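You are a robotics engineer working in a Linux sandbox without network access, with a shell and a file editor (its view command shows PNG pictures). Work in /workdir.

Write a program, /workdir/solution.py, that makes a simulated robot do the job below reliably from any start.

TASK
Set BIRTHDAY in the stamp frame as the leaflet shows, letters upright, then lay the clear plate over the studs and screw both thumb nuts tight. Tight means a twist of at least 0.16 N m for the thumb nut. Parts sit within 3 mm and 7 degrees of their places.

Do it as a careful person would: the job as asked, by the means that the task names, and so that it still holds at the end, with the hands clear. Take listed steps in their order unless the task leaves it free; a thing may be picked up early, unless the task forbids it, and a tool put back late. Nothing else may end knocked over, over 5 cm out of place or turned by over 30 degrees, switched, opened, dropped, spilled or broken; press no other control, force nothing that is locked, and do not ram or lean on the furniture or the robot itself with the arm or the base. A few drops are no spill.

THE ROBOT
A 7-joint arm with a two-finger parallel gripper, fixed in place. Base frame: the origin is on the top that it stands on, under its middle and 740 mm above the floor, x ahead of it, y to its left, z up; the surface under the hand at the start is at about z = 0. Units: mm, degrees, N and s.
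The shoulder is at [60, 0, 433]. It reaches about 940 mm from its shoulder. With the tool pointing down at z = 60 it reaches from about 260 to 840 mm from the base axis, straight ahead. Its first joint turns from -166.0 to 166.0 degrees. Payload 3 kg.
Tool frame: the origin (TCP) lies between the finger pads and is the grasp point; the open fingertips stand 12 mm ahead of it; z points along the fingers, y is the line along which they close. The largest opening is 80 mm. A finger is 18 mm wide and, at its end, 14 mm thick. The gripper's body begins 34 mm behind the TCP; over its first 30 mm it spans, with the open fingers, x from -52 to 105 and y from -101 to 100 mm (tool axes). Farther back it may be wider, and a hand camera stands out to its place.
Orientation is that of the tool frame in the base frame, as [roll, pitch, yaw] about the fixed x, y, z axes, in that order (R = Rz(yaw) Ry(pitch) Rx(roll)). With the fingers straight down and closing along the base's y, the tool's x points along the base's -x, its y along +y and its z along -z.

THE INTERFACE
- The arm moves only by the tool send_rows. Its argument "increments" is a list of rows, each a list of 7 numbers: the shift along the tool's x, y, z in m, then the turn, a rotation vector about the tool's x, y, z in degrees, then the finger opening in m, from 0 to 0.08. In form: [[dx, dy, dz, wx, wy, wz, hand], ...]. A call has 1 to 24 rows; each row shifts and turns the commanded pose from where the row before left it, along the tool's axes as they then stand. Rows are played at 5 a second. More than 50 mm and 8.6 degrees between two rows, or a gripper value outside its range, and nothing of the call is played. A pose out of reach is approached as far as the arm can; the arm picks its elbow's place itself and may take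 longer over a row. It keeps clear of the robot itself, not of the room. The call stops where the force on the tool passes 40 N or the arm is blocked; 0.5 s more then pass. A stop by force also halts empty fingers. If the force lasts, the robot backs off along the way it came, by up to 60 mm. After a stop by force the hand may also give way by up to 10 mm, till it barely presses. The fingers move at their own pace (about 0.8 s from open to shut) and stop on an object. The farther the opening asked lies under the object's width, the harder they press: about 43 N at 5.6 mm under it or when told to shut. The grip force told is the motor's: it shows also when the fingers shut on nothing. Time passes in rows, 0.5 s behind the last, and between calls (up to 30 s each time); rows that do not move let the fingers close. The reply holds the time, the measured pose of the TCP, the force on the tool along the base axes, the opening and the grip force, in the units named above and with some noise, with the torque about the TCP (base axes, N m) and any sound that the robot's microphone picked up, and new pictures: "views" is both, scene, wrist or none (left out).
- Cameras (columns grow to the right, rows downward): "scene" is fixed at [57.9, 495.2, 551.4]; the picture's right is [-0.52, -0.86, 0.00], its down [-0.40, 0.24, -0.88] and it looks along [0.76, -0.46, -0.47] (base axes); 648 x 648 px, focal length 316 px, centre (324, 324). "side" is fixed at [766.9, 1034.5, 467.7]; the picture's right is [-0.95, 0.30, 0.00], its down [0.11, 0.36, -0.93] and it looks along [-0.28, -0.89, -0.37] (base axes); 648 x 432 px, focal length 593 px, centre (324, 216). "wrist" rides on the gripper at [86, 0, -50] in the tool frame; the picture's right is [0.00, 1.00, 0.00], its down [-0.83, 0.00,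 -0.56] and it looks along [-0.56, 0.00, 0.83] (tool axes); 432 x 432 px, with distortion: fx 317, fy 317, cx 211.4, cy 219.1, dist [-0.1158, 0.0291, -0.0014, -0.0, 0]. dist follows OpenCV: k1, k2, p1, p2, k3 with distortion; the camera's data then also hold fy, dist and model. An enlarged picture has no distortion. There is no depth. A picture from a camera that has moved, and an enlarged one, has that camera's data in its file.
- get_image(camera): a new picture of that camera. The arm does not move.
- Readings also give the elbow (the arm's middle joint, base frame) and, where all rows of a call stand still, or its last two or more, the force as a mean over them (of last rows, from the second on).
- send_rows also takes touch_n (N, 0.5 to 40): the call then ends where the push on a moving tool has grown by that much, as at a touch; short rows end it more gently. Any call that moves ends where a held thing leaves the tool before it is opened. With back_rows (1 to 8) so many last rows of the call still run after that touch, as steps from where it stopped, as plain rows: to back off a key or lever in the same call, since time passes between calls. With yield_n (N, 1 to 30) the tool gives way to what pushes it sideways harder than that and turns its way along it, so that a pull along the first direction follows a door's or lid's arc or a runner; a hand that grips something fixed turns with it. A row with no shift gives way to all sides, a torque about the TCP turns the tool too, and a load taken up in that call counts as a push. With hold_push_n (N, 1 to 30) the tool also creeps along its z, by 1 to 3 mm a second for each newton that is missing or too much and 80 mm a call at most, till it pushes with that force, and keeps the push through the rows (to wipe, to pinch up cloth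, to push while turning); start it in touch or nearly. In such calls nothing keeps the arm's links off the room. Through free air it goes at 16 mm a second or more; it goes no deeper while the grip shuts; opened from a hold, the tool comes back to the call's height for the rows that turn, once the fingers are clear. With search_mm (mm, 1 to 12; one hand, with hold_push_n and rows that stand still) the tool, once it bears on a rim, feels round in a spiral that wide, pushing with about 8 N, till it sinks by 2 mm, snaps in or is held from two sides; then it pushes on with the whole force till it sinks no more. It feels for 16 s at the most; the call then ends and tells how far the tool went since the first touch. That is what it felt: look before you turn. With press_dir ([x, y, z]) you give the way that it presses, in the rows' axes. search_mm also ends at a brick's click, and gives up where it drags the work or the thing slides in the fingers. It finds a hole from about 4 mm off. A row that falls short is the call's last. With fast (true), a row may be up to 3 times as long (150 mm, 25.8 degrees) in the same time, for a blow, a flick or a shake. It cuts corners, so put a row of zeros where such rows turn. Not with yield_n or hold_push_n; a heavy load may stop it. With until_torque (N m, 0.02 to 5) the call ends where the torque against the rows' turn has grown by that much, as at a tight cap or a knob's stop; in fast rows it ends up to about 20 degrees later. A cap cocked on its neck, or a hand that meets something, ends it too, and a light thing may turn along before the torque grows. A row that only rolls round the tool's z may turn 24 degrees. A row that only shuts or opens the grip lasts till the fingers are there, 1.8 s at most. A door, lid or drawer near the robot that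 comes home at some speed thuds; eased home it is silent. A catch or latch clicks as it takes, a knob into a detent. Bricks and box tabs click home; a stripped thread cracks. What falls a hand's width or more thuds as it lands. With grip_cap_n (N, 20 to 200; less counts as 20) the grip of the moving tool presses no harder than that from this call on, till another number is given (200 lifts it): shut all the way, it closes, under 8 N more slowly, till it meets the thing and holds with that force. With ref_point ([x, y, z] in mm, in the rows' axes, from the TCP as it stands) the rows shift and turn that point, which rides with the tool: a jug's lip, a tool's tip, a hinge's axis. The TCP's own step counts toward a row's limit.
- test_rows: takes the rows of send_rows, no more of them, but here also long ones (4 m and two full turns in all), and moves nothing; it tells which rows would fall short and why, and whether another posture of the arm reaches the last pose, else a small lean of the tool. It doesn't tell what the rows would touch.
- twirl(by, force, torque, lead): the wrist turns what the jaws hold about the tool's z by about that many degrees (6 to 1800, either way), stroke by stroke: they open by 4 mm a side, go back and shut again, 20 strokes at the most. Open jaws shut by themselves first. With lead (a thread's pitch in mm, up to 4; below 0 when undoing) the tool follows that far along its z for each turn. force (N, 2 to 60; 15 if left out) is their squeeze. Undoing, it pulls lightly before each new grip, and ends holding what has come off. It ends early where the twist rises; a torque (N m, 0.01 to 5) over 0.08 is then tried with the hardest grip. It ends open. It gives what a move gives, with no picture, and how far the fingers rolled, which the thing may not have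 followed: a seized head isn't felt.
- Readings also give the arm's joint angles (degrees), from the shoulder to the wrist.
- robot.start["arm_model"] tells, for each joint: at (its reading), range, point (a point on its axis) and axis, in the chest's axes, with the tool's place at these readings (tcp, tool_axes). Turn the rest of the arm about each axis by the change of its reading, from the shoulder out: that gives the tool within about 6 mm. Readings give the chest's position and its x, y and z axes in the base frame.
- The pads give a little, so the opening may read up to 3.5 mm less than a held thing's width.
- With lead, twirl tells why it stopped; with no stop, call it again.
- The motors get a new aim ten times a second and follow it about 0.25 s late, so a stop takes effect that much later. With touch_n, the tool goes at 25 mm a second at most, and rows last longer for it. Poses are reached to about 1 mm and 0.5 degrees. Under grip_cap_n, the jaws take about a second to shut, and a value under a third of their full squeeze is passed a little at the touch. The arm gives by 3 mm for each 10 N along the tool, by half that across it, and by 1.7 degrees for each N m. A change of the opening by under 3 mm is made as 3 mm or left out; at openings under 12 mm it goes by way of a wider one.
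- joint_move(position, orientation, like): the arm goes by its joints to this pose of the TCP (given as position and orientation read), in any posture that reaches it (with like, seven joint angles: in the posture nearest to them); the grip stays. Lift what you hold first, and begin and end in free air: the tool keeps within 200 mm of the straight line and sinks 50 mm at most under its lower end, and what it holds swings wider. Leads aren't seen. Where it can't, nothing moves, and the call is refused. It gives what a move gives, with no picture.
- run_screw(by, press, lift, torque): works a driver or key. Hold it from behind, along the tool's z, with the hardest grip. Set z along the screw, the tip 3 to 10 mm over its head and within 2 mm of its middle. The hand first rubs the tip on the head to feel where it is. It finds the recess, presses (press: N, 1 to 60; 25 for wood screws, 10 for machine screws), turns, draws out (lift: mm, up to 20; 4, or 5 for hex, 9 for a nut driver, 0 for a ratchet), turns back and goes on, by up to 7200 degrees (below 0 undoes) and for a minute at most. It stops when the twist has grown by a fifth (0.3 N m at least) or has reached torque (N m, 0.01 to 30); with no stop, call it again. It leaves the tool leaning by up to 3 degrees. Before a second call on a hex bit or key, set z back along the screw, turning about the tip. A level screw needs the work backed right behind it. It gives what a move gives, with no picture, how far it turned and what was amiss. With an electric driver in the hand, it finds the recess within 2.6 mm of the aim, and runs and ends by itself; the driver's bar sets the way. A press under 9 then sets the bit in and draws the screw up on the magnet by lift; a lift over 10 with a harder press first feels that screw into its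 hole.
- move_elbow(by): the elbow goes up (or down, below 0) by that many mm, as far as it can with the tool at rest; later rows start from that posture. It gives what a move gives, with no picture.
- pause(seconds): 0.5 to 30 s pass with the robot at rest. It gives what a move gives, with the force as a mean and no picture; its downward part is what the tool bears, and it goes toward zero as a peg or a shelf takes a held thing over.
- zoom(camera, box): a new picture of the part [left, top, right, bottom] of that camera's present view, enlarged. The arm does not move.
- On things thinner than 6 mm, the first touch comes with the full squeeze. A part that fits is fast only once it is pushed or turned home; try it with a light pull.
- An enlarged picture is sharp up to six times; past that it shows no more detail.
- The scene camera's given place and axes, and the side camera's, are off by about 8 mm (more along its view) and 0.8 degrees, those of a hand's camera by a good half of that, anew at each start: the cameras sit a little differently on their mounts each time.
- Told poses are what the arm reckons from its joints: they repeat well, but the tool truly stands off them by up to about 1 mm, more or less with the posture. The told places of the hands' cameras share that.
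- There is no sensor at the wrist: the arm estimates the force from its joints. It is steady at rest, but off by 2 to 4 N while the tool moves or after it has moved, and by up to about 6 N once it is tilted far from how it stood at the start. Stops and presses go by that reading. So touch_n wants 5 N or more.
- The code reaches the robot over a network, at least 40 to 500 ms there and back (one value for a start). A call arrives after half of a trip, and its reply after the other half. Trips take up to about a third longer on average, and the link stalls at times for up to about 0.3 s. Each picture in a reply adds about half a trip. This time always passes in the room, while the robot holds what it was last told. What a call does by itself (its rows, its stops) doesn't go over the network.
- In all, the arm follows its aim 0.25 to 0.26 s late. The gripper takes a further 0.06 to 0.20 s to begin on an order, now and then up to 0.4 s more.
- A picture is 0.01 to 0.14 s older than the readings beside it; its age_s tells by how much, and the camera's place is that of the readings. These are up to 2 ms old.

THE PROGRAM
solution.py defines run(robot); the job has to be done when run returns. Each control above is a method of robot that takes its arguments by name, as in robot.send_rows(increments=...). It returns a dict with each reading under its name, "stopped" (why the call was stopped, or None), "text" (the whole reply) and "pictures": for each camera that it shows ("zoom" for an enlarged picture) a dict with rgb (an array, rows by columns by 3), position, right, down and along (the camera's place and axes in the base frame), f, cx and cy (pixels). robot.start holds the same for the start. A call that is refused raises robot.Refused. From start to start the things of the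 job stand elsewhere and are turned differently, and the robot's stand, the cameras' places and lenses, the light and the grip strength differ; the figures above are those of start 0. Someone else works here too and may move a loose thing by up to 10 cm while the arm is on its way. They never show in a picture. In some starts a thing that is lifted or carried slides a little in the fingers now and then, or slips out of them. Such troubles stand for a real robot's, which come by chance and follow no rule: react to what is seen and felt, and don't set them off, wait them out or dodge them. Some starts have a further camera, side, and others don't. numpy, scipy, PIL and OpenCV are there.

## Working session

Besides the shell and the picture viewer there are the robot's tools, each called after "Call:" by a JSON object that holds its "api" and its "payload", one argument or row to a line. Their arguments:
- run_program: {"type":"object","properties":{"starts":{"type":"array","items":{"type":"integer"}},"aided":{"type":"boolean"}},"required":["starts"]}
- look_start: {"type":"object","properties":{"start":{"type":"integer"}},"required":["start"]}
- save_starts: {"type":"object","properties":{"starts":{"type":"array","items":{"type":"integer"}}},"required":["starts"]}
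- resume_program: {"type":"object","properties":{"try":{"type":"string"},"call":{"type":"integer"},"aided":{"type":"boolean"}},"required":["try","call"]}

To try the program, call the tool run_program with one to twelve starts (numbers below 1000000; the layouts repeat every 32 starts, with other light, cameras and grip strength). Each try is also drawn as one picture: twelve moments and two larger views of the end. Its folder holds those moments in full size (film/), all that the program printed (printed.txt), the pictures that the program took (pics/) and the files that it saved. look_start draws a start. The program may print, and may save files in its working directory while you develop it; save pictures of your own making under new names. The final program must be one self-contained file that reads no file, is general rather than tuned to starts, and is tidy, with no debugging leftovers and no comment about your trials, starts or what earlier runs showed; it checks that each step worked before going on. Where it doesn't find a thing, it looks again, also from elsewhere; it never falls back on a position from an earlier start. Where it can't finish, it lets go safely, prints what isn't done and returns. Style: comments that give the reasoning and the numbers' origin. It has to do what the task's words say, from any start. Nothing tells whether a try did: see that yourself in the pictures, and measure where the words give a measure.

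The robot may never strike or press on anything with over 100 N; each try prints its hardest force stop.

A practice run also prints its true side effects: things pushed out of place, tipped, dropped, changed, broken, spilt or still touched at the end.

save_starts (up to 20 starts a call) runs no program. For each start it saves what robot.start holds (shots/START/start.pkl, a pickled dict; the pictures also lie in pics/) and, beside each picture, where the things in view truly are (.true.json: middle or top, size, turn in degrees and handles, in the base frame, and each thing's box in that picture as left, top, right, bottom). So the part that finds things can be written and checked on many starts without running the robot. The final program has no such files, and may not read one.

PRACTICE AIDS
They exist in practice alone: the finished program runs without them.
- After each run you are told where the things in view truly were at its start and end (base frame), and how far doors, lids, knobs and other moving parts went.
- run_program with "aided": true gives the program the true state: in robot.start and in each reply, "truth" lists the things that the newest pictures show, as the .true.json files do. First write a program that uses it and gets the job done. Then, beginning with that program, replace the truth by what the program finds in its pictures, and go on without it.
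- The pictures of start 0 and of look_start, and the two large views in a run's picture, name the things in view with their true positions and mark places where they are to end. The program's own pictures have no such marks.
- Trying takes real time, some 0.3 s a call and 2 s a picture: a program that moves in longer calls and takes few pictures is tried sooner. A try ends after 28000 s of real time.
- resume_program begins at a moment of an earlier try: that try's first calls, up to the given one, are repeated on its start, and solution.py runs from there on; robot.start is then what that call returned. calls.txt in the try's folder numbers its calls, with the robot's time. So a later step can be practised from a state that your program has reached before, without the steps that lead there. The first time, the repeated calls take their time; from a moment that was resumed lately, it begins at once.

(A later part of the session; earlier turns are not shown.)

```bash
cd /workdir && cat src/c_frame.py src/d_parts.py
```

```text
# ---------------------------------------------------------------- seeing the frame
def rectangle_edges(x, width, depth, z=0.0, spacing=2.0, inset=1.8):
    """Points on a level rectangle's sides, with their tangents and outward normals."""
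    rows = []
    for side in (-1, 1):
        for t in np.linspace(inset - width / 2, width / 2 - inset, int(width / spacing)):
            rows.append((x + t, side * depth / 2, z, 1, 0, 0, 0, side, 0))
        for t in np.linspace(inset - depth / 2, depth / 2 - inset, int(depth / spacing)):
            rows.append((x + side * width / 2, t, z, 0, 1, 0, side, 0, 0))
    return np.array(rows, float).reshape(-1, 3, 3)


# The rims are rounded, so that a socket looks 0.1 mm smaller than it is.
SOCKET_EDGES = [rectangle_edges(x, SOCKET_SIZE[0] - 0.1, SOCKET_SIZE[1] - 0.1) for x in SOCKET_X]


def pattern_matches(image, shown, pattern, angles, count):
    """The best matches of a pattern, a function of x and y in cells that is NaN outside it, on a
    map. Returns (correlation, column, row, angle), best first."""
    shown = shown.astype(np.float32)
    image = (image - np.median(image[shown > 0])) * shown
    paint, reach = pattern
    y, x = np.mgrid[-reach:reach + 1, -reach:reach + 1]
    best, best_angle = np.full(image.shape, -1.0), np.zeros(image.shape)

    def total(values, kernel):
        return cv2.filter2D(values, -1, kernel, borderType=cv2.BORDER_CONSTANT)

    for angle in angles:
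        c, s = rot('z', angle)[:2, 0]
        kernel = paint(c * x + s * y, c * y - s * x)
        inside = np.isfinite(kernel).astype(np.float32)
        kernel = np.nan_to_num(kernel - np.nanmean(kernel)).astype(np.float32)
        n = inside.sum()
        spread = np.maximum(total(image ** 2, inside) - total(image, inside) ** 2 / n, 0.002 * n)
        score = total(image, kernel) / np.sqrt(spread * (kernel ** 2).sum()) * shown
        best_angle[score > best] = angle
        best = np.maximum(best, score)
    found = []
    for _ in range(count):
        row, column = np.unravel_index(best.argmax(), best.shape)
        found.append((best[row, column], column, row, best_angle[row, column]))
        cv2.circle(best, (int(column), int(row)), reach, -1, -1)
    return found


def socket_pattern(step):
    """The row of dark sockets in its wooden bar, from above."""
    def paint(x, y):
        x, y = abs(x) * step, abs(y) * step
        hole = (y < 8.5) & (x < 66) & (abs(x % 17 - 8.5) < 6.5)
        return np.where((x < 78) & (y < 20), -1.0 * hole, np.nan)

    return paint, int(82 / step)


def frame_candidates(view):
    """Places in a wide picture that look like the row of sockets, with their scores."""
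    step, half = 2.0, 1000
    image, shown = view.flatten(pose(UP * FRAME_TOP), (half, half), step, np.log(red_image(view) + 12))
    axis = np.arange(-half, half + 1, step)
    x, y = np.meshgrid(axis, axis)
    # Farther than 4 mm a pixel the sockets merge; beyond 1 m they would be out of reach.
    shown &= (np.hypot(x, y) < half) & (np.hypot(np.hypot(x - view.eye[0], y - view.eye[1]), view.eye[2]) < 4 * view.f)
    if shown.sum() < 2000:
        return []
    left, top, width, height = cv2.boundingRect(shown.astype(np.uint8))
    part = np.s_[top:top + height, left:left + width]
    return [(score, flat(axis[left + column], axis[top + row], FRAME_TOP, angle)) for score, column, row, angle
            in pattern_matches(image[part], shown[part], socket_pattern(step), range(0, 180, 4), 3) if score > 0.55]


def match_sockets(view, guess, slack, turn):
    """Finds the row of sockets within `slack` mm and `turn` degrees of the guess, or None."""
    step = 1.0
    log = np.log(red_image(view) + 12)
    matches = []
    # A camera's told place may be 15 mm off along its view, which changes the row's seen length.
    for farther in (-14, -7, 0, 7, 14):
        level = shifted(guess, farther * unit(guess[:3, 3] - view.eye))
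        image, shown = view.flatten(level, (84 + slack, 30 + slack), step, log)
        if shown.mean() < 0.2:
            return None
        score, column, row, angle = pattern_matches(
            image, shown, socket_pattern(step), np.arange(-turn, turn + 1, 1.5), 1)[0]
        matches.append((score, level @ flat((column - image.shape[1] // 2) * step, (row - len(image) // 2) * step, 0, angle)))
    score, T = max(matches, key=lambda match: match[0])
    # A plain dark stripe scores up to 0.65, too; only the sockets ripple with their pitch.
    strip = view.flatten(T, (68, 5), step, log)[0].mean(0)
    strip -= strip.mean()
    ripple = abs(strip @ np.exp(2j * np.pi * np.arange(len(strip)) * step / 17)) ** 2 * 2 / len(strip)
    return T if score > 0.65 and ripple > 0.3 * (strip @ strip) else None


def numbers_in_front(views, T):
    """The frame's pose, turned so that the printed numbers lie at -y."""
    ink = 0.0
    for view in views:
        image, shown = view.flatten(T, (64, 19), 0.25, np.log(red_image(view) + 12))
        # The numbers stand 11 to 19 mm from the middle; bare wood is even at their size.
        detail = np.maximum(cv2.GaussianBlur(image, (0, 0), 8) - cv2.GaussianBlur(image, (0, 0), 1), 0)
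        both = shown[:28] & shown[::-1][:28]
        ink += ((detail[:28] - detail[::-1][:28]) * both).sum()
    return T if ink > 0 else T @ flat(0, 0, 0, 180)


def fit_mount(views, T):
    """Fits the frame's pose and the camera's true mounting to views from several sides.

    Returns the two poses and the mean miss in mm."""
    edges = np.vstack(SOCKET_EDGES)
    images = [red_image(view) for view, _ in views]
    sightings = []
    # Each view first finds the edges by itself, starting from its own match.
    for (view, guess), image in zip(views, images):
        guess, _ = fit_edges(view, image, guess, edges, ALL, (2.0, 1.2, 0.6), True, 0.03)
        ok, found, normal, strength = edge_offsets(view, image, *placed_edges(guess, edges), 0.5, True)
        ok &= strength > 0.03
        sightings.append((view, edges[ok, 0], found[ok], normal[ok], view.scale(T[:3, 3])))

    def unpack(x):
        return T @ flat(*x[:4]), pose(x[4:7], rotvec(x[7:]))

    def misses(x):
        frame, mount = unpack(x)
        parts = [((view.project(apply(frame, points), view.told @ mount) - found) * normal).sum(1) / scale
                 for view, points, found, normal, scale in sightings]
        # A pose is told to some 0.3 mm, which a view's points share: hence the heavy weight on
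        # the frame's known height.
        return np.concatenate(parts + [np.full(60, frame[2, 3] - FRAME_TOP)])

    fit = least_squares(misses, np.zeros(10), loss='soft_l1', f_scale=0.3)
    return (*unpack(fit.x), np.median(abs(fit.fun)))


def refit_frame(view, T, filled, free):
    """Fits the frame to its empty sockets and to those sides of its top that stand out against
    the holder. Returns its pose and the share of the edges that were met."""
    for k in filled:
        view.hidden |= view.outline(apply(T, HEAD * 1.1 + (SOCKET_X[k], 0, 13)))
    for x in (-STUD_X, STUD_X):
        view.hidden |= view.outline(apply(T, corners((x - 9, -9, 0), (x + 9, 9, STUD_TOP + 1))))
    sides = rectangle_edges(0, FRAME_SIZE[0] - 0.1, FRAME_SIZE[1] - 0.1, spacing=3.0)
    sides = sides[((apply(inv(T), view.eye) - sides[:, 0]) * sides[:, 2]).sum(1) < 0]
    sides[:, 2] *= -1
    edges = np.vstack([sides] + [SOCKET_EDGES[k] for k in range(8) if k not in filled])
    edges = edges[view.shows(view.project(apply(T, edges[:, 0])), 4)]
    return fit_edges(view, red_image(view), T, edges, free, (2.5, 1.2, 0.6), True, 0.01) if len(edges) > 20 else (T, 0)


# ---------------------------------------------------------------- seeing the loose parts
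# The origin of a peg, a nut and the plate is the middle of its top face. A peg's y is its letter's up.
HEAD = corners((-8, -11, -12), (8, 11, 0))
STEM = corners((-6, -8, -30), (6, 8, -12))
RUBBER = corners((-4.5, -6.5, -33), (4.5, 6.5, -30))
PEG = np.vstack([HEAD, STEM, RUBBER])
RING = np.array([rot('z', a)[:, 0] for a in range(0, 360, 10)])
NUT = np.vstack([RING * r - UP * depth for r, depth in ((12, 0), (12, 10), (7, 14))])
PLATE = corners((-100, -15, -6), (100, 15, 0))
PLATE_HOLE, NUT_BORE, NUT_RIM = 4.0, 3.2, 12.0

# Hue from, hue to and least saturation, with the table balanced to TABLE_COLOUR. The wood of the
# table, rack and board has hues of 27 to 37 degrees at saturations under 0.58.
TABLE_COLOUR = np.array([1.15, 1.0, 0.79])
PAINT = {'B': (351, 369, 0.27), 'I': (10, 23, 0.53), 'R': (37, 65, 0.56), 'T': (85, 140, 0.27),
         'H': (150, 200, 0.25), 'D': (208, 252, 0.2), 'A': (255, 313, 0.17), 'Y': (316, 350, 0.22),
         'nut': (31, 60, 0.62)}
DARK_INK = 'IRY'
# Middle lines of the letters' strokes as x, y pairs, traced from the pegs.
POST = (-3.42, -5, -3.42, 8)
STROKES = {
    'B': (POST, (-3.4, 6.2, 1.2, 6.2, 2.6, 5.7, 3.15, 4.4, 2.6, 2.8, 1, 1.95, -3.4, 1.95),
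          (1, 1.95, 3, 1.2, 3.75, -0.45, 3.1, -2.1, 1.3, -2.7, -3.4, -2.7)),
    'I': ((0, -5, 0, 8),),
    'R': (POST, (-3.4, 6.2, 1.2, 6.2, 2.8, 5.5, 3.4, 3.8, 2.8, 2.1, 1.2, 1.35, -3.4, 1.35), (1.1, 1.2, 4.5, -4.4)),
    'T': ((0, -5, 0, 6), (-3.6, 6.2, 3.6, 6.2)),
    'H': (POST, (3.42, -5, 3.42, 8), (-3.4, 1.9, 3.4, 1.9)),
    'D': (POST, (-3.4, 6.2, 0, 6.2, 2.3, 5.3, 3.5, 3.5, 3.8, 1.75, 3.5, 0, 2.3, -1.8, 0, -2.7, -3.4, -2.7)),
    'A': ((-4.5, -4.7, 0, 7.6, 4.5, -4.7), (-2.5, 0, 2.5, 0)),
    'Y': ((0, -5, 0, 1.4), (-4.3, 8, 0, 1.4, 4.3, 8))}


def ink_depth(letter, x, y):
    """How many mm a point of a peg's top lies inside the ink; below 0 outside it."""
    # Upright strokes are 2.2 mm thick and level ones 1.75.
    p = np.stack([x, y * 1.26], -1)[..., None, :]
    lines = [np.reshape(stroke, (-1, 2)) * (1, 1.26) for stroke in STROKES[letter]]
    a, b = np.vstack([s[:-1] for s in lines]), np.vstack([s[1:] for s in lines])
    t = np.clip(((p - a) * (b - a)).sum(-1) / ((b - a) ** 2).sum(-1), 0, 1)
    depth = np.minimum(1.1 - norm(p - a - t[..., None] * (b - a), axis=-1).min(-1), 5.3 - abs(y - 1.75))
    return np.maximum(depth, np.minimum(4.85 - abs(x), 0.8 - abs(y + 7.35)))    # the underline


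@functools.cache
def ink_edges(letter):
    y, x = np.mgrid[-10:10:0.05, -7:7:0.05]
    outlines, _ = cv2.findContours((ink_depth(letter, x, y) > 0).astype(np.uint8), cv2.RETR_LIST, cv2.CHAIN_APPROX_NONE)
    p = np.vstack([outline[::10, 0] for outline in outlines]) * 0.05 - (7, 10)
    inward = np.stack([ink_depth(letter, *(p + d).T) - ink_depth(letter, *(p - d).T) for d in 0.15 * np.eye(2)], 1)
    straight = norm(inward, axis=1) > 0.27
    outward = np.pad(-unit(inward), ((0, 0), (0, 1)))
    points = np.pad(p, ((0, 0), (0, 1))) + outward * ink_depth(letter, *p.T)[:, None]
    return np.stack([points, np.cross(UP, outward), outward], 1)[straight]


def paint_image(view, letter):
    """Brighter on a peg's paint than on its ink."""
    colours = view.colours()
    return colours.max(2) if letter in DARK_INK else 300 - colours.min(2)


def paint_mask(view, kind):
    hue, saturation, value = cv2.split(cv2.cvtColor(view.colours(), cv2.COLOR_RGB2HSV))
    low, high, least = PAINT[kind]
    return ((wrap(hue, low) < high) & (saturation > least) & (value > 30) & (view.hidden == 0)).astype(np.uint8)


def paint_spots(view, kind, height=20.0):
    """Where patches of that paint lie which are about the size of a peg's head or a nut."""
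    size = max(1, int(3 * view.scale(view.on_level(view.centre, height))))
    mask = cv2.morphologyEx(paint_mask(view, kind), cv2.MORPH_CLOSE, np.ones((size + 1, size + 1), np.uint8))
    mask = cv2.morphologyEx(mask, cv2.MORPH_OPEN, np.ones((size | 1, size | 1), np.uint8))
    count, labels, stats, middles = cv2.connectedComponentsWithStats(mask)
    spots = []
    for k in range(1, count):
        point = view.on_level(middles[k], height)
        if 60 < stats[k, cv2.CC_STAT_AREA] / view.scale(point) ** 2 < 1600:
            spots.append((point, (labels == k).astype(np.uint8)))
    return spots


def read_letter(view, letter, near, slack):
    """The pose of an upright peg with that letter within `slack` mm of `near`, or None."""
    step = 0.5
    image = paint_image(view, letter)
    level = pose(near)
    face, shown = view.flatten(level, (slack + 13, slack + 13), step, image / 100)
    painted = view.flatten(level, (slack + 13, slack + 13), step, paint_mask(view, letter).astype(np.float32))[0]
    if not shown.any():
        return None
    y, x = np.mgrid[-10:10.1:0.25, -7:7.1:0.25]
    glyph = np.clip(-2 * ink_depth(letter, x, y), -1, 1)

    def paint(u, v):
        return map_coordinates(glyph, [(v * step + 10) * 4, (u * step + 7) * 4], order=1, cval=np.nan)

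    for score, column, row, angle in pattern_matches(face, shown, (paint, int(12.5 / step)), range(0, 360, 8), 2):
        # Glare can bleach the top, but then some side of the head still shows its paint.
        if score < 0.6 or painted[max(row - 30, 0):row + 30, max(column - 30, 0):column + 30].mean() < 0.03:
            continue
        T = level @ flat((column - len(face) // 2) * step, (row - len(face) // 2) * step, 0, angle)
        T, met = fit_edges(view, image, T, ink_edges(letter), UPRIGHT, (1.0, 0.7, 0.5), True, 0.004)
        if met > 0.8:
            return T
    return None


WAYS = np.array([rot('z', a)[:2, 0] for a in np.arange(0, 360, 7.5)])


def extents(pixels):
    """How far a shape reaches in each of 48 ways. That describes its convex outline."""
    return (pixels @ WAYS.T).max(-2)


def fit_outline(view, mask, body, T, free):
    """Fits a convex body's outline to the mask's. Returns its pose and the mean miss in mm."""
    seen = extents(cv2.convexHull(cv2.findNonZero(mask))[:, 0].astype(float)) + 0.4
    scale = view.scale(T[:3, 3])
    middle = pose(apply(T, body.mean(0)))

    def place(values):
        x = np.zeros(6)
        x[free] = values
        return moved(middle, x) @ inv(middle) @ T

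    fit = least_squares(lambda v: np.r_[(extents(view.project(apply(place(v), body))) - seen) / scale, 0.003 * v],
                        np.zeros(len(free)), loss='soft_l1', f_scale=0.4, max_nfev=15)
    return place(fit.x), abs(fit.fun[:len(WAYS)]).mean()


def resting(view, mask, body, whole, axes, floor):
    """The pose with these axes in which `whole` rests on the floor and `body` is behind the mask."""
    middle = axes @ body.mean(0)
    height = floor - (whole @ axes[2]).min() + middle[2]
    pixel = extents(cv2.convexHull(cv2.findNonZero(mask))[:, 0].astype(float)) @ WAYS / (len(WAYS) / 2)
    return pose(view.on_level(pixel, height) - middle, axes)


def peg_edges(view, T, creases=True):
    """The edges of a peg's head and stem that the camera sees. They are rounded, so that those
    between two seen faces, the creases, are less exact than its outline."""
    eye = apply(inv(T), view.eye)
    boxes = [(body.min(0) + 0.05, body.max(0) - 0.05) for body in (HEAD, STEM)]
    rows = []
    for (low, high), other in zip(boxes, boxes[::-1]):
        for along, (i, j) in enumerate(((1, 2), (2, 0), (0, 1))):
            for a, b in itertools.product((-1, 1), repeat=2):
                points = np.tile(low, (8, 1))
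                points[:, along] = np.linspace(low[along] + 1.2, high[along] - 1.2, 8)
                points[:, i], points[:, j] = (high if a > 0 else low)[i], (high if b > 0 else low)[j]
                faces = int(a * (eye - points[0])[i] > 0) + int(b * (eye - points[0])[j] > 0)
                if faces == 0 or faces == 2 and not creases:
                    continue
                ray = eye - points + 1e-6
                ends = np.sort([(other[0] - 0.3 - points) / ray, (other[1] + 0.3 - points) / ray], 0)
                covered = np.maximum(ends[0].max(1), 0) < ends[1].min(1)
                rows += [(p, np.eye(3)[along], np.cross(np.eye(3)[along], eye - p) / 100) for p in points[~covered]]
    return np.array(rows)


def lying_peg(view, mask, floor):
    """The pose of a peg that isn't upright, and the share of its edges that were met.

    The head's outline gives some likely poses; the stem's edges tell them apart."""
    seen = extents(cv2.convexHull(cv2.findNonZero(mask))[:, 0].astype(float))
    image = view.colours()
    found = []
    # A peg lies on its head's edge and its stem's end, 84 or 81 degrees over, or on its head.
    for axes in (rot('y', 84), rot('x', 81), rot('x', 180)):
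        poses = [resting(view, mask, HEAD, PEG, rot('z', yaw) @ axes, floor) for yaw in range(0, 360, 10)]
        miss = np.array([np.std(extents(view.project(apply(T, HEAD))) - seen) for T in poses])
        for k in np.flatnonzero((miss <= np.roll(miss, 1)) & (miss <= np.roll(miss, -1))):
            T, _ = fit_outline(view, mask, HEAD * 0.97 - UP * 0.2, poses[k], LEVEL)
            level = pose(T[:3, 3])
            edges = np.stack(placed_edges(inv(level) @ T, peg_edges(view, T)), 1)
            fitted, met = fit_edges(view, image, level, edges, LEVEL, (2.5, 1.5, 0.8), faint=0.008)
            T = fitted @ inv(level) @ T
            # The paint has to lie on the head.
            head = view.outline(apply(T, HEAD))
            found.append((met * min(1, 1.05 * (mask & head).sum() / mask.sum()), T))
    met, T = max(found, key=lambda f: f[0])
    # It may also lie with one end on something.
    propped, better = fit_edges(view, image, T, peg_edges(view, T), ALL, (2.0, 1.2, 0.8), faint=0.008)
    return (propped, better) if better > met + 0.08 and apply(propped, PEG)[:, 2].min() > floor - 3 else (T, met)


def circle_edges(r, z=0.0, sign=1):
    return np.stack([RING * r + UP * z, np.cross(UP, RING), sign * RING], 1)


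def nut_edges(view, T):
    """The rims of the nut's head, boss and bore that the camera sees."""
    eye = apply(inv(T), view.eye)
    near = RING @ eye > 12
    if eye[2] > -5:
        return np.vstack([circle_edges(NUT_RIM), circle_edges(NUT_BORE, 0, -1), circle_edges(NUT_RIM, -10)[near]])
    return np.vstack([circle_edges(NUT_RIM, -10), circle_edges(NUT_BORE, -14, -1), circle_edges(7, -14),
                      circle_edges(NUT_RIM)[near]])


def fit_nut(view, T, free, reaches=(2.0, 1.2, 0.7)):
    return fit_edges(view, view.colours(), T, nut_edges(view, T), free, reaches, faint=0.008)


def upright_nut(view, near, slack):
    """The pose of an upright nut within `slack` mm of `near`, or None. It is found by its dark
    bore, since glare can bleach the brass."""
    step = 0.5
    level = pose(near)
    image, shown = view.flatten(level, (slack + 12, slack + 12), step, np.log(red_image(view) + 12))
    if not shown.any():
        return None

    def paint(x, y):
        r = np.hypot(x, y) * step
        return np.where(r < 10, -1.0 * (r < NUT_BORE), np.nan)

    for score, column, row, _ in pattern_matches(image, shown, (paint, int(11 / step)), [0], 3):
        if score > 0.5:
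            T = level @ pose(((column - len(image) // 2) * step, (row - len(image) // 2) * step, 0))
            T, met = fit_nut(view, T, [0, 1, 2])
            if met > 0.8:
                return T
    return None


def leaning_nut(view, mask, floor):
    """The pose of a nut that leans, lies on its rim or on its head, and the share of its edges met."""
    found = []
    for axes in [rot('x', 180)] + [rot('z', yaw) @ rot('y', tilt) for yaw in range(0, 360, 60) for tilt in (35, 70)]:
        level = axes[2, 2] < -0.9
        T, _ = fit_outline(view, mask, NUT, resting(view, mask, NUT, NUT, axes, floor), [0, 1] if level else [0, 1, 3, 4])
        T, met = fit_nut(view, T, [0, 1, 2] if level else [0, 1, 2, 3, 4])
        found.append((met, T))
    met, T = max(found, key=lambda f: f[0])
    return T, met


def plate_image(view):
    """Brighter off the plate than on it, whether in light or shade: the plate takes out red."""
    colours = view.colours()
    return 100 * np.log(colours[..., 0] / colours[..., 1]) + 100


def plate_edges(view, T):
    """The plate is clear, so each of its sides ends at the upper or the lower edge, whichever
    the camera sees farther out."""
    edges = np.vstack([rectangle_edges(0, 200, 30, spacing=2.5)]
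                      + [circle_edges(PLATE_HOLE, sign=-1)[::2] + [(x, 0, 0), (0, 0, 0), (0, 0, 0)] for x in (-STUD_X, STUD_X)])
    facing = ((apply(inv(T), view.eye) - edges[:, 0]) * edges[:, 2]).sum(1) > 0
    edges[facing, 0, 2] = -6
    return edges


def fit_plate(view, T, free, reaches):
    image = plate_image(view)
    for reach in reaches:
        T, met = fit_edges(view, image, T, plate_edges(view, T), free, (reach,), True, 0.003)
    return T, met


def box_pattern(step, width, depth, rim):
    def paint(x, y):
        out = np.maximum(abs(x) * step - width / 2, abs(y) * step - depth / 2)
        return np.where(out < rim, 1.0 * (out < 0), np.nan)

    return paint, int(np.hypot(width / 2 + rim, depth / 2 + rim) / step) + 1


def find_plate(view, near, slack, angles=range(0, 180, 3)):
    """The pose of the plate, lying level within `slack` mm of the pose `near`, or None."""
    step = 2.0
    level = shifted(near, -3 * UP)
    image, shown = view.flatten(level, (slack + 115, slack + 115), step, -plate_image(view) / 100)
    if not shown.any():
        return None
    score, column, row, angle = pattern_matches(image, shown, box_pattern(step, 200, 30, 10), angles, 1)[0]
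    if score < 0.55:
        return None
    T = near @ flat((column - len(image) // 2) * step, (row - len(image) // 2) * step, 0, angle)
    T, met = fit_plate(view, T, UPRIGHT, (4.0, 2.0, 1.0))
    return T if met > 0.5 else None
```

```bash
cd /workdir && cat src/e_room.py src/f_kinds.py src/g_start.py
```

```text
# ---------------------------------------------------------------- what the hand must keep clear of
RACK_SIZE, BOARD_SIZE = (210.0, 112.0, 18.0), (360.0, 75.0, 9.0)
LEAFLET_WIDTH, LEAFLET_DEPTH, LEAFLET_HEIGHT = 420.0, 193.0, 265.0


def box(T, low, high):
    """A box as its middle's pose and its half sizes."""
    low, high = np.array(low, float), np.array(high, float)
    return T @ pose((low + high) / 2), (high - low) / 2


def block(T, width, depth, height):
    return box(T, (-width / 2, -depth / 2, 0), (width / 2, depth / 2, height))


def outside(points, half):
    """Distance from a box, for points in its axes; below 0 inside it."""
    d = abs(points) - half
    return norm(np.maximum(d, 0), axis=-1) + np.minimum(d.max(-1), 0)


def edge_points(T, half):
    rows = []
    for along in range(3):
        t = np.linspace(-1, 1, int(half[along] / 2) + 2)
        for a, b in itertools.product((-1, 1), repeat=2):
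            rows.append(np.roll(np.stack(np.broadcast_arrays(t, a, b), 1), along, 1) * half)
    return apply(T, np.vstack(rows))


@functools.cache
def hand_boxes(gap):
    """Low and high corners of the hand's parts in the tool's axes, the fingertips first."""
    y = gap / 2
    fingers = [((-9, y, -6), (9, y + 14, 12)), ((-10, y + 4, -14), (10, y + 20, -6)), ((-11, y + 6, -36), (11, y + 26, -14))]
    boxes = [b for low, high in fingers for b in ((low, high), ((low[0], -high[1], low[2]), (high[0], -low[1], high[2])))]
    boxes += [((-30, -101, -105), (30, 101, -35)), ((-52, -26, -100), (-29, 26, -42)),
              ((68, -16, -85), (105, 16, -42)), ((30, -20, -110), (80, 20, -62))]
    return np.array(boxes, float)


class Room:
    """Named groups of boxes."""

    def __init__(self):
        self.things = {}
        self.put('table', [block(pose(-50 * UP), 4000, 4000, 50)], edges=False)
        # The robot's stand; a mast rises from one of its rear corners.
        self.put('stand', [box(np.eye(4), (-225, -222, 0), (138, 222, 100))]
                 + [block(pose((-185, y, 100)), 60, 60, 700) for y in (-172, 172)])

    def put(self, name, boxes, edges=True):
        points = np.vstack([edge_points(*b) for b in boxes]) if edges and boxes else np.zeros((0, 3))
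        self.things[name] = (boxes, points)
        self.cache = {}

    def without(self, names):
        names = frozenset(names)
        if names not in self.cache:
            things = [thing for name, thing in self.things.items() if name not in names]
            boxes = [b for thing in things for b in thing[0]]
            self.cache[names] = (np.array([inv(T) for T, _ in boxes]), np.array([half for _, half in boxes]),
                                 np.vstack([thing[1] for thing in things]))
        return self.cache[names]

    def distance(self, points, but=()):
        """Each point's distance from the nearest thing."""
        into, halves, _ = self.without(but)
        return outside(np.atleast_2d(points) @ into[:, :3, :3].transpose(0, 2, 1) + into[:, None, :3, 3], halves[:, None]).min(0)

    def clearance(self, T, gap, but=(), load=None):
        """The least distance from the hand, the wrist and the points of a load to any thing."""
        boxes = hand_boxes(round(gap))
        own = np.vstack([corners(*b) for b in boxes] + ([] if load is None else [load]))
        wrist = wrist_of(T)
        # The wrist and the forearm, which runs from it to above the shoulder, count as balls.
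        balls = np.vstack([apply(T, [(0, 0, -140), (0, 0, -200), (0, 0, -250)]), wrist,
                           wrist + 110 * unit(SHOULDER + 250 * UP - wrist)])
        least = (self.distance(np.vstack([apply(T, own), balls]), but)
                 - np.r_[np.zeros(len(own)), 58, 58, 58, 70, 62]).min()
        points = (self.without(but)[2] - T[:3, 3]) @ T[:3, :3]
        points = points[(abs(points + (-25, 0, 50)) < (110, 130, 95)).all(1)]
        if len(points):
            least = min(least, outside(points[:, None] - boxes.mean(1), (boxes[:, 1] - boxes[:, 0]) / 2).min())
        return least

    def route(self, A, B, gap, load=None):
        """Poses from A to B: up, across at the least height that clears everything, and down."""
        routes = []
        # At 105 mm a peg that hangs from the fingers passes 15 mm over the studs.
        for height in (105, 135, 180, 250, 330, 400):
            a, b = (reachable(at_height(T, max(T[2, 3], height))) for T in (A, B))
            across = sweep(a, b)
            poses = [T for P, Q in zip([a] + across, across) for T in line(P, Q, 25, 10)]
            clear = min(self.clearance(T, gap, load=load) for T in poses)
            up, down = (line(P, Q, 30) if norm(P - Q) > 1 else [] for P, Q in ((A, a), (b, B)))
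            routes.append((clear, up + across + down))
            if clear > min(12, self.clearance(a, gap, load=load) - 1, self.clearance(b, gap, load=load) - 1):
                return routes[-1][1]
        clear, poses = max(routes, key=lambda r: r[0])
        if clear < 0:
            raise Trouble('there is no clear way for the hand')
        return poses

    def floors(self, point, slack):
        """The heights that a thing near this point may rest at."""
        heights = [0.0]
        for name in ('board', 'rack', 'frame'):
            for T, half in self.things.get(name, ([], None))[0][:1]:
                away = outside(apply(inv(T), point)[:2], half[:2])
                if away < slack:
                    heights = ([] if away < -slack else heights) + [T[2, 3] + half[2]]
        return heights


class Plan:
    """The survey's pictures laid over one another, as seen from above, in the frame's axes."""
    STEP, HALF = 2.0, (460, 380)

    def __init__(self, views, frame):
        self.views = views
        self.origin = frame @ pose((-110, 0, -frame[2, 3]))

    def layers(self, z, feature):
        layers = [view.flatten(shifted(self.origin, z * UP), self.HALF, self.STEP, feature(view.colours()))
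                  for view in self.views]
        return np.ma.array([image for image, _ in layers], mask=[~shown for _, shown in layers])

    def place(self, column, row, angle=0.0):
        return self.origin @ flat(column * self.STEP - self.HALF[0], row * self.STEP - self.HALF[1], 0, angle)

    def points(self, columns, rows):
        return apply(self.origin, np.column_stack([columns * self.STEP - self.HALF[0], rows * self.STEP - self.HALF[1], 0 * rows]))

    def find(self, z, feature, pattern):
        image = np.ma.median(self.layers(z, feature), 0)
        score, *place = pattern_matches(image.filled(0).astype(np.float32) * 4, ~np.ma.getmaskarray(image),
                                        pattern, np.arange(-9, 9.1, 1), 1)[0]
        dbg('   plan', round(score, 2))
        return self.place(*place) if score > 0.4 else None

    def wooden(self, size):
        """The rack or the board: their wood is redder than the table's. Only the rim counts, since
        things lie on them."""
        def paint(x, y):
            out = np.maximum(abs(x) * self.STEP - size[0] / 2, abs(y) * self.STEP - size[1] / 2)
            return np.where(abs(out) < 12, 1.0 * (out < 0), np.nan)

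        return self.find(size[2], lambda c: np.clip(np.log(c[..., 0] / c[..., 1]), 0.14, 0.34),
                         (paint, int((np.hypot(*size[:2]) / 2 + 17) / self.STEP)))

    def leaflet(self):
        """The middle of the leaflet's foot: its paper is bluer than the table."""
        def paint(x, y):
            x, y = abs(x) * self.STEP - LEAFLET_WIDTH / 2, y * self.STEP
            return np.where((x < 30) & (y > -12) & (y < 24), 1.0 * ((x < 0) & (y > 0)), np.nan)

        return self.find(0, lambda c: np.clip(np.log(c[..., 2] / c[..., 1]), -0.24, -0.08),
                         (paint, int((LEAFLET_WIDTH / 2 + 32) / self.STEP)))

    def bare(self):
        """Where at least one picture shows bare table, and where any shows anything."""
        def like_table(colours):
            hue, saturation, _ = cv2.split(cv2.cvtColor(colours, cv2.COLOR_RGB2HSV))
            return ((hue > 26) & (hue < 65) & (saturation > 0.15) & (saturation < 0.44)).astype(np.float32)

        layers = self.layers(0, like_table)
        return layers.max(0).filled(0) > 0.5, layers.count(0) > 0


# ---------------------------------------------------------------- the parts and their grasps
Grasp = collections.namedtuple('Grasp', 'cost tool width')  # `tool` is in the part's axes


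def grasp(cost, width, centre, yaw, pitch, depth, aside=0.0):
    """The grasp that has the point `centre` between the pads, `depth` mm ahead of the TCP."""
    axes = hand(yaw, pitch)
    return Grasp(cost, pose(np.array(centre) - axes @ (aside, 0, depth), axes), width)


def on_floor(view, T, height, slack):
    """A picture tells a thing's direction better than its distance. So a thing that is seen at
    about this height is slid along its ray onto it; otherwise the answer is None."""
    if T is None or abs(T[2, 3] - height) > slack:
        return None
    return pose(view.on_level(view.project(T[:3, 3]), height), T[:3, :3])


def best_slide(view, axes, marks):
    """Tries all slides of up to 8 mm and pivots of up to 24 degrees in the plane y = 0 of `axes`,
    and returns the one, as for moved(), that puts the marks' edges on steps in their pictures."""
    slides = np.array(list(itertools.product(np.arange(-8, 8.1, 0.25), np.arange(-6, 6.1, 1.5), range(-24, 25, 2))))
    x, z, c, s = slides[:, :1], slides[:, 1:2], np.cos(np.radians(slides[:, 2:])), np.sin(np.radians(slides[:, 2:]))
    scale = view.scale(axes[:3, 3])
    # Of two like fits, the one nearer to no slide wins.
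    score = -0.02 * np.sqrt(norm(slides / (2, 3, 6), axis=1))
    for image, edges, signed in marks:
        points, tangents, outward = placed_edges(axes, edges)
        at = view.project(points)
        shown = view.shows(at)
        normal = unit(view.project(points + 0.1 * tangents) - at)[:, ::-1] * (1, -1)
        normal *= np.sign(((view.project(points + 0.1 * outward) - at) * normal).sum(1))[:, None]
        p = edges[shown, 0]
        slid = np.stack(np.broadcast_arrays(c * p[:, 0] + s * p[:, 2] + x, p[:, 1], c * p[:, 2] - s * p[:, 0] + z), -1)
        pixels = np.clip(np.round(view.project(apply(axes, slid))), 0, view.size - 1).astype(int)
        log = cv2.GaussianBlur(np.log(image + 12), (0, 0), 0.2 * scale).reshape(*image.shape[:2], -1)
        slope = sum(np.gradient(log, axis=1 - k)[pixels[..., 1], pixels[..., 0]] * normal[shown, k, None] for k in (0, 1))
        # A step of 15 % in a colour counts nearly in full, and a stronger one no more.
        score += np.tanh((slope[..., 0] if signed else norm(slope, axis=2)) * scale / 0.25).mean(1)
    x, z, pivot = slides[score.argmax()]
    return np.array([x, 0, z, 0, pivot, 0])


class Part:
    """A loose thing. T is its pose as last seen, or None; `held` its pose in the tool's axes."""
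    turns = (0,)                # the turns about its axis that leave it the same
    lying = ()                  # the ways it can lie, as its axes
    squeeze = 25.0

    def __init__(self, name, paint=None):
        self.name, self.paint = name, paint
        self.T = self.held = self.last = None

    @property
    def points(self):
        return np.vstack(self.bodies)

    def boxes(self):
        return [box(self.T, body.min(0), body.max(0)) for body in self.bodies]

    def standing(self, axes, at):
        """The pose with these axes in which it rests on the table round that point."""
        points = self.points @ axes.T
        return pose((*(at[:2] - points.mean(0)[:2]), -points[:, 2].min()), axes)

    def spot(self, view, point):
        """The patch of its paint that is nearest to the point, or None."""
        spots = [(norm(view.project(p) - view.project(point)) / view.scale(point), mask)
                 for p, mask in paint_spots(view, self.paint, point[2])]
        away, mask = min(spots, key=lambda s: s[0], default=(99, None))
        return mask if away < 28 else None

    def fit_held(self, view, tool, held):
        """Its pose in the fingers, and the share of its edges met. The pads leave it free to
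        slide and to pivot between them."""
        T = tool @ held
        middle = apply(T, self.bodies[0].mean(0))
        ray = unit(middle - view.eye)
        across = unit(np.cross(tool[:3, 1], ray))
        # In these axes z is the ray, along which the picture tells least.
        axes = pose(middle, np.column_stack([across, np.cross(ray, across), ray]))
        own = inv(axes) @ T
        slide = best_slide(view, axes, [(image, np.stack(placed_edges(own, edges), 1), signed)
                                        for image, edges, signed in self.marks(view, T)])
        axes = moved(axes, slide)
        edges = np.stack(placed_edges(own, self.edges(view, axes @ own)), 1)
        axes, _ = fit_edges(view, view.colours(), axes, edges, [0, 1], (0.8,), faint=0.004)
        axes, met = fit_edges(view, view.colours(), axes, edges, [0, 1, 2, 4], (0.5, 0.4), faint=0.004)
        return inv(tool) @ axes @ own, met

    def marks(self, view, T):
        """What it is known by: pictures, each with edges and whether their sign counts."""
        return [(view.colours(), self.edges(view, T), False)]


class Peg(Part):
    bodies = (HEAD, STEM, RUBBER)
    lying = (rot('y', 84), rot('y', -84), rot('x', 81), rot('x', -81))
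    reach = 36.0                # how much is enlarged round it
    # The fingers are 18 mm wide and the sockets 17 apart, so a grasp off the head's middle clears
    # the neighbour. Only a peg that has fallen over is taken by its stem.
    grasps = [grasp(cost + extra, width, (0, 0, -6), yaw, pitch, depth, aside)
              for yaw, width, cost in ((0, 22, 0), (180, 22, 0), (90, 16, 0.3), (270, 16, 0.3))
              for pitch in range(-110, 111, 10)
              for depth, aside, extra in ((8, 0, 0), (8, 2.5, 0.1), (8, -2.5, 0.1), (11, 0, 0.7),
                                          (11, 3, 0.9), (11, -3, 0.9), (14, 0, 2.0))] \
        + [grasp(1.0 + extra, width, (0, 0, -24), yaw, pitch, depth)
           for yaw, width in ((0, 16), (180, 16), (90, 12), (270, 12))
           for pitch in range(80, 281, 10) for depth, extra in ((8, 0), (11, 0.7), (14, 2.0))]

    def __init__(self, letter):
        super().__init__('peg ' + letter, letter)

    def upright(self, view, point, floor):
        near = view.on_level(view.project(point), floor + 33)
        return on_floor(view, read_letter(view, self.paint, near, 16), floor + 33, 5)

    def fallen(self, view, mask, floor):
        T, met = lying_peg(view, mask, floor)
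        return T, met - 0.45

    def edges(self, view, T):
        return np.vstack([peg_edges(view, T, creases=False)] + [edges for _, edges, _ in self.marks(view, T)[1:]])

    def marks(self, view, T):
        ink = [(paint_image(view, self.paint), ink_edges(self.paint)[::2], True)]
        return [(view.colours(), peg_edges(view, T), False)] + (ink if apply(inv(T), view.eye)[2] > 20 else [])


class Nut(Part):
    bodies = (corners((-11, -11, -10), (11, 11, 0)), corners((-6, -6, -14), (6, 6, -10)))
    turns = range(0, 360, 15)
    lying = (rot('y', 90), rot('x', 90))
    reach = 30.0
    grasps = [grasp(extra, 23, (0, 0, -5), 0, pitch, depth) for pitch in range(-180, 180, 5)
              for depth, extra in ((6, 0), (9, 0.5), (12, 1.5))]

    @property
    def points(self):
        return NUT

    def boxes(self):
        return [box(self.T @ flat(0, 0, 0, yaw), (-11.3, -5, -12), (11.3, 5, 0)) for yaw in range(0, 180, 45)]

    def upright(self, view, point, floor):
        near = view.on_level(view.project(point), floor + 14)
        return on_floor(view, upright_nut(view, near, 14), floor + 14, 4.5)

    def fallen(self, view, mask, floor):
        T, met = leaning_nut(view, mask, floor)
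        # Its x is turned to point up the slope, so that one of its grasps closes level.
        return T @ flat(0, 0, 0, np.degrees(np.arctan2(T[2, 1], T[2, 0]))), 2 * (met - 0.8)

    def edges(self, view, T):
        return nut_edges(view, T)


class Plate(Part):
    bodies = (PLATE,)
    turns = (0, 180)
    reach = 120.0
    squeeze = 30.0
    # Gripped 35 mm off its middle, one of its holes lies in the camera's view.
    grasps = [grasp(abs(x + 35) / 40 + extra, 30, (x, 0, -3), 0, pitch, depth) for x in range(-75, 76, 10)
              for pitch in range(-25, 41, 5) for depth, extra in ((6, 0), (8, 0.3), (10, 0.8))]

    def fit_held(self, view, tool, held):
        T, met = fit_plate(view, tool @ held, ALL, (3.0, 1.5, 0.8))
        return inv(tool) @ T, met


class Frame(Part):
    bodies = (corners((-105, -22, -16.5), (105, 22, 0)),
              *(corners((x - r, -r, 0), (x + r, r, top)) for x in (-STUD_X, STUD_X)
                for r, top in ((7.5, COLLAR_TOP), (3, STUD_TOP))))


# ---------------------------------------------------------------- getting to know the place
HIGH = 380.0    # the fingers then pass over all that stands on the table; the leaflet is 265 high


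def frame_sightings(arm):
    """Likely places of the frame, each with the camera and picture that show it."""
    found = [(score, name, view, T) for name, picture in arm.robot.start['pictures'].items()
             for view in [View(picture)] for score, T in frame_candidates(view)]
    for _, name, view, T in sorted(found, key=lambda f: -f[0])[:5]:
        yield name, view, T
    # The hand starts near the job. It looks all round from there, then from nearer the base.
    start = within(arm.T[:3, 3], 380, 520)
    for spot in (start, within(start, 380, 380)):
        spot[2] = HIGH
        arm.straight(at_height(arm.aim, HIGH), 40)
        for roll in (0, 55, 105, -55, -110, -160):
            arm.swing(pose(spot, hand(azimuth(spot) - roll)))
            view = arm.picture()
            for _, T in frame_candidates(view)[:2]:
                yield 'wrist', view, T
            # The arm may have been in the fixed camera's way.
            if roll in (105, -160):
                view = View(arm.robot.get_image(camera='scene')['pictures']['scene'])
                for _, T in frame_candidates(view)[:2]:
                    yield 'scene', view, T


def find_frame(arm):
    """The frame's rough pose, seen from close by."""
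    for name, view, guess in frame_sightings(arm):
        box = view.box_round(apply(guess, [(-110, 0, 0), (110, 0, 0)]), 35)
        if box is None or name == 'wrist' and norm(view.told[:3, 3] - (arm.T @ arm.camera)[:3, 3]) > 5:
            continue
        T = match_sockets(View(arm.robot.zoom(camera=name, box=box)['pictures']['zoom']), guess, 40, 6)
        dbg('sighting', name, guess[:3, 3], T if T is None else T[:3, 3])
        if T is None:
            continue
        arm.straight(at_height(arm.aim, HIGH), 40)
        over = vantage(T[:3, 3], 0, 300, 22)
        arm.swing(reachable(at_height(over, HIGH)), 0)
        arm.swing(over)
        view = arm.zoom(apply(T, [(-110, 0, 0), (110, 0, 0)]), 50)
        T = view and match_sockets(view, T, 60, 9)
        if T is not None:
            return at_height(T, FRAME_TOP)
    raise Trouble('the stamp frame is not to be seen')


def calibrate(arm, frame):
    """Measures the hand camera's mounting on the frame's sockets, and returns the frame's pose.

    The told mounting is off by some 5 mm and half a degree; a peg has 0.5 mm of play."""
    views = []
    for roll, distance, slant in ((0, 240, 35), (85, 200, 25), (0, 140, 30), (-90, 150, 30),
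                                  (-170, 200, 20), (-90, 260, 35)):
        arm.swing(vantage(frame[:3, 3], roll, distance, slant), 2)
        view = arm.zoom(apply(frame, [(-70, 0, 0), (70, 0, 0)]), 22)
        match = view and match_sockets(view, frame, 14, 3)
        if match is not None:
            views.append((view, match))
    if len(views) < 4:
        raise Trouble('the sockets showed in only %d of 6 views' % len(views))
    frame, arm.mount, miss = fit_mount(views, frame)
    dbg('FRAME', frame[:3, 3], yaw_of(frame), 'mount', arm.mount[:3, 3], turn_between(np.eye(4), arm.mount), 'miss', miss, len(views))
    for view, _ in views:
        view.T = view.told @ arm.mount
    return numbers_in_front([view for view, _ in views], frame)
```

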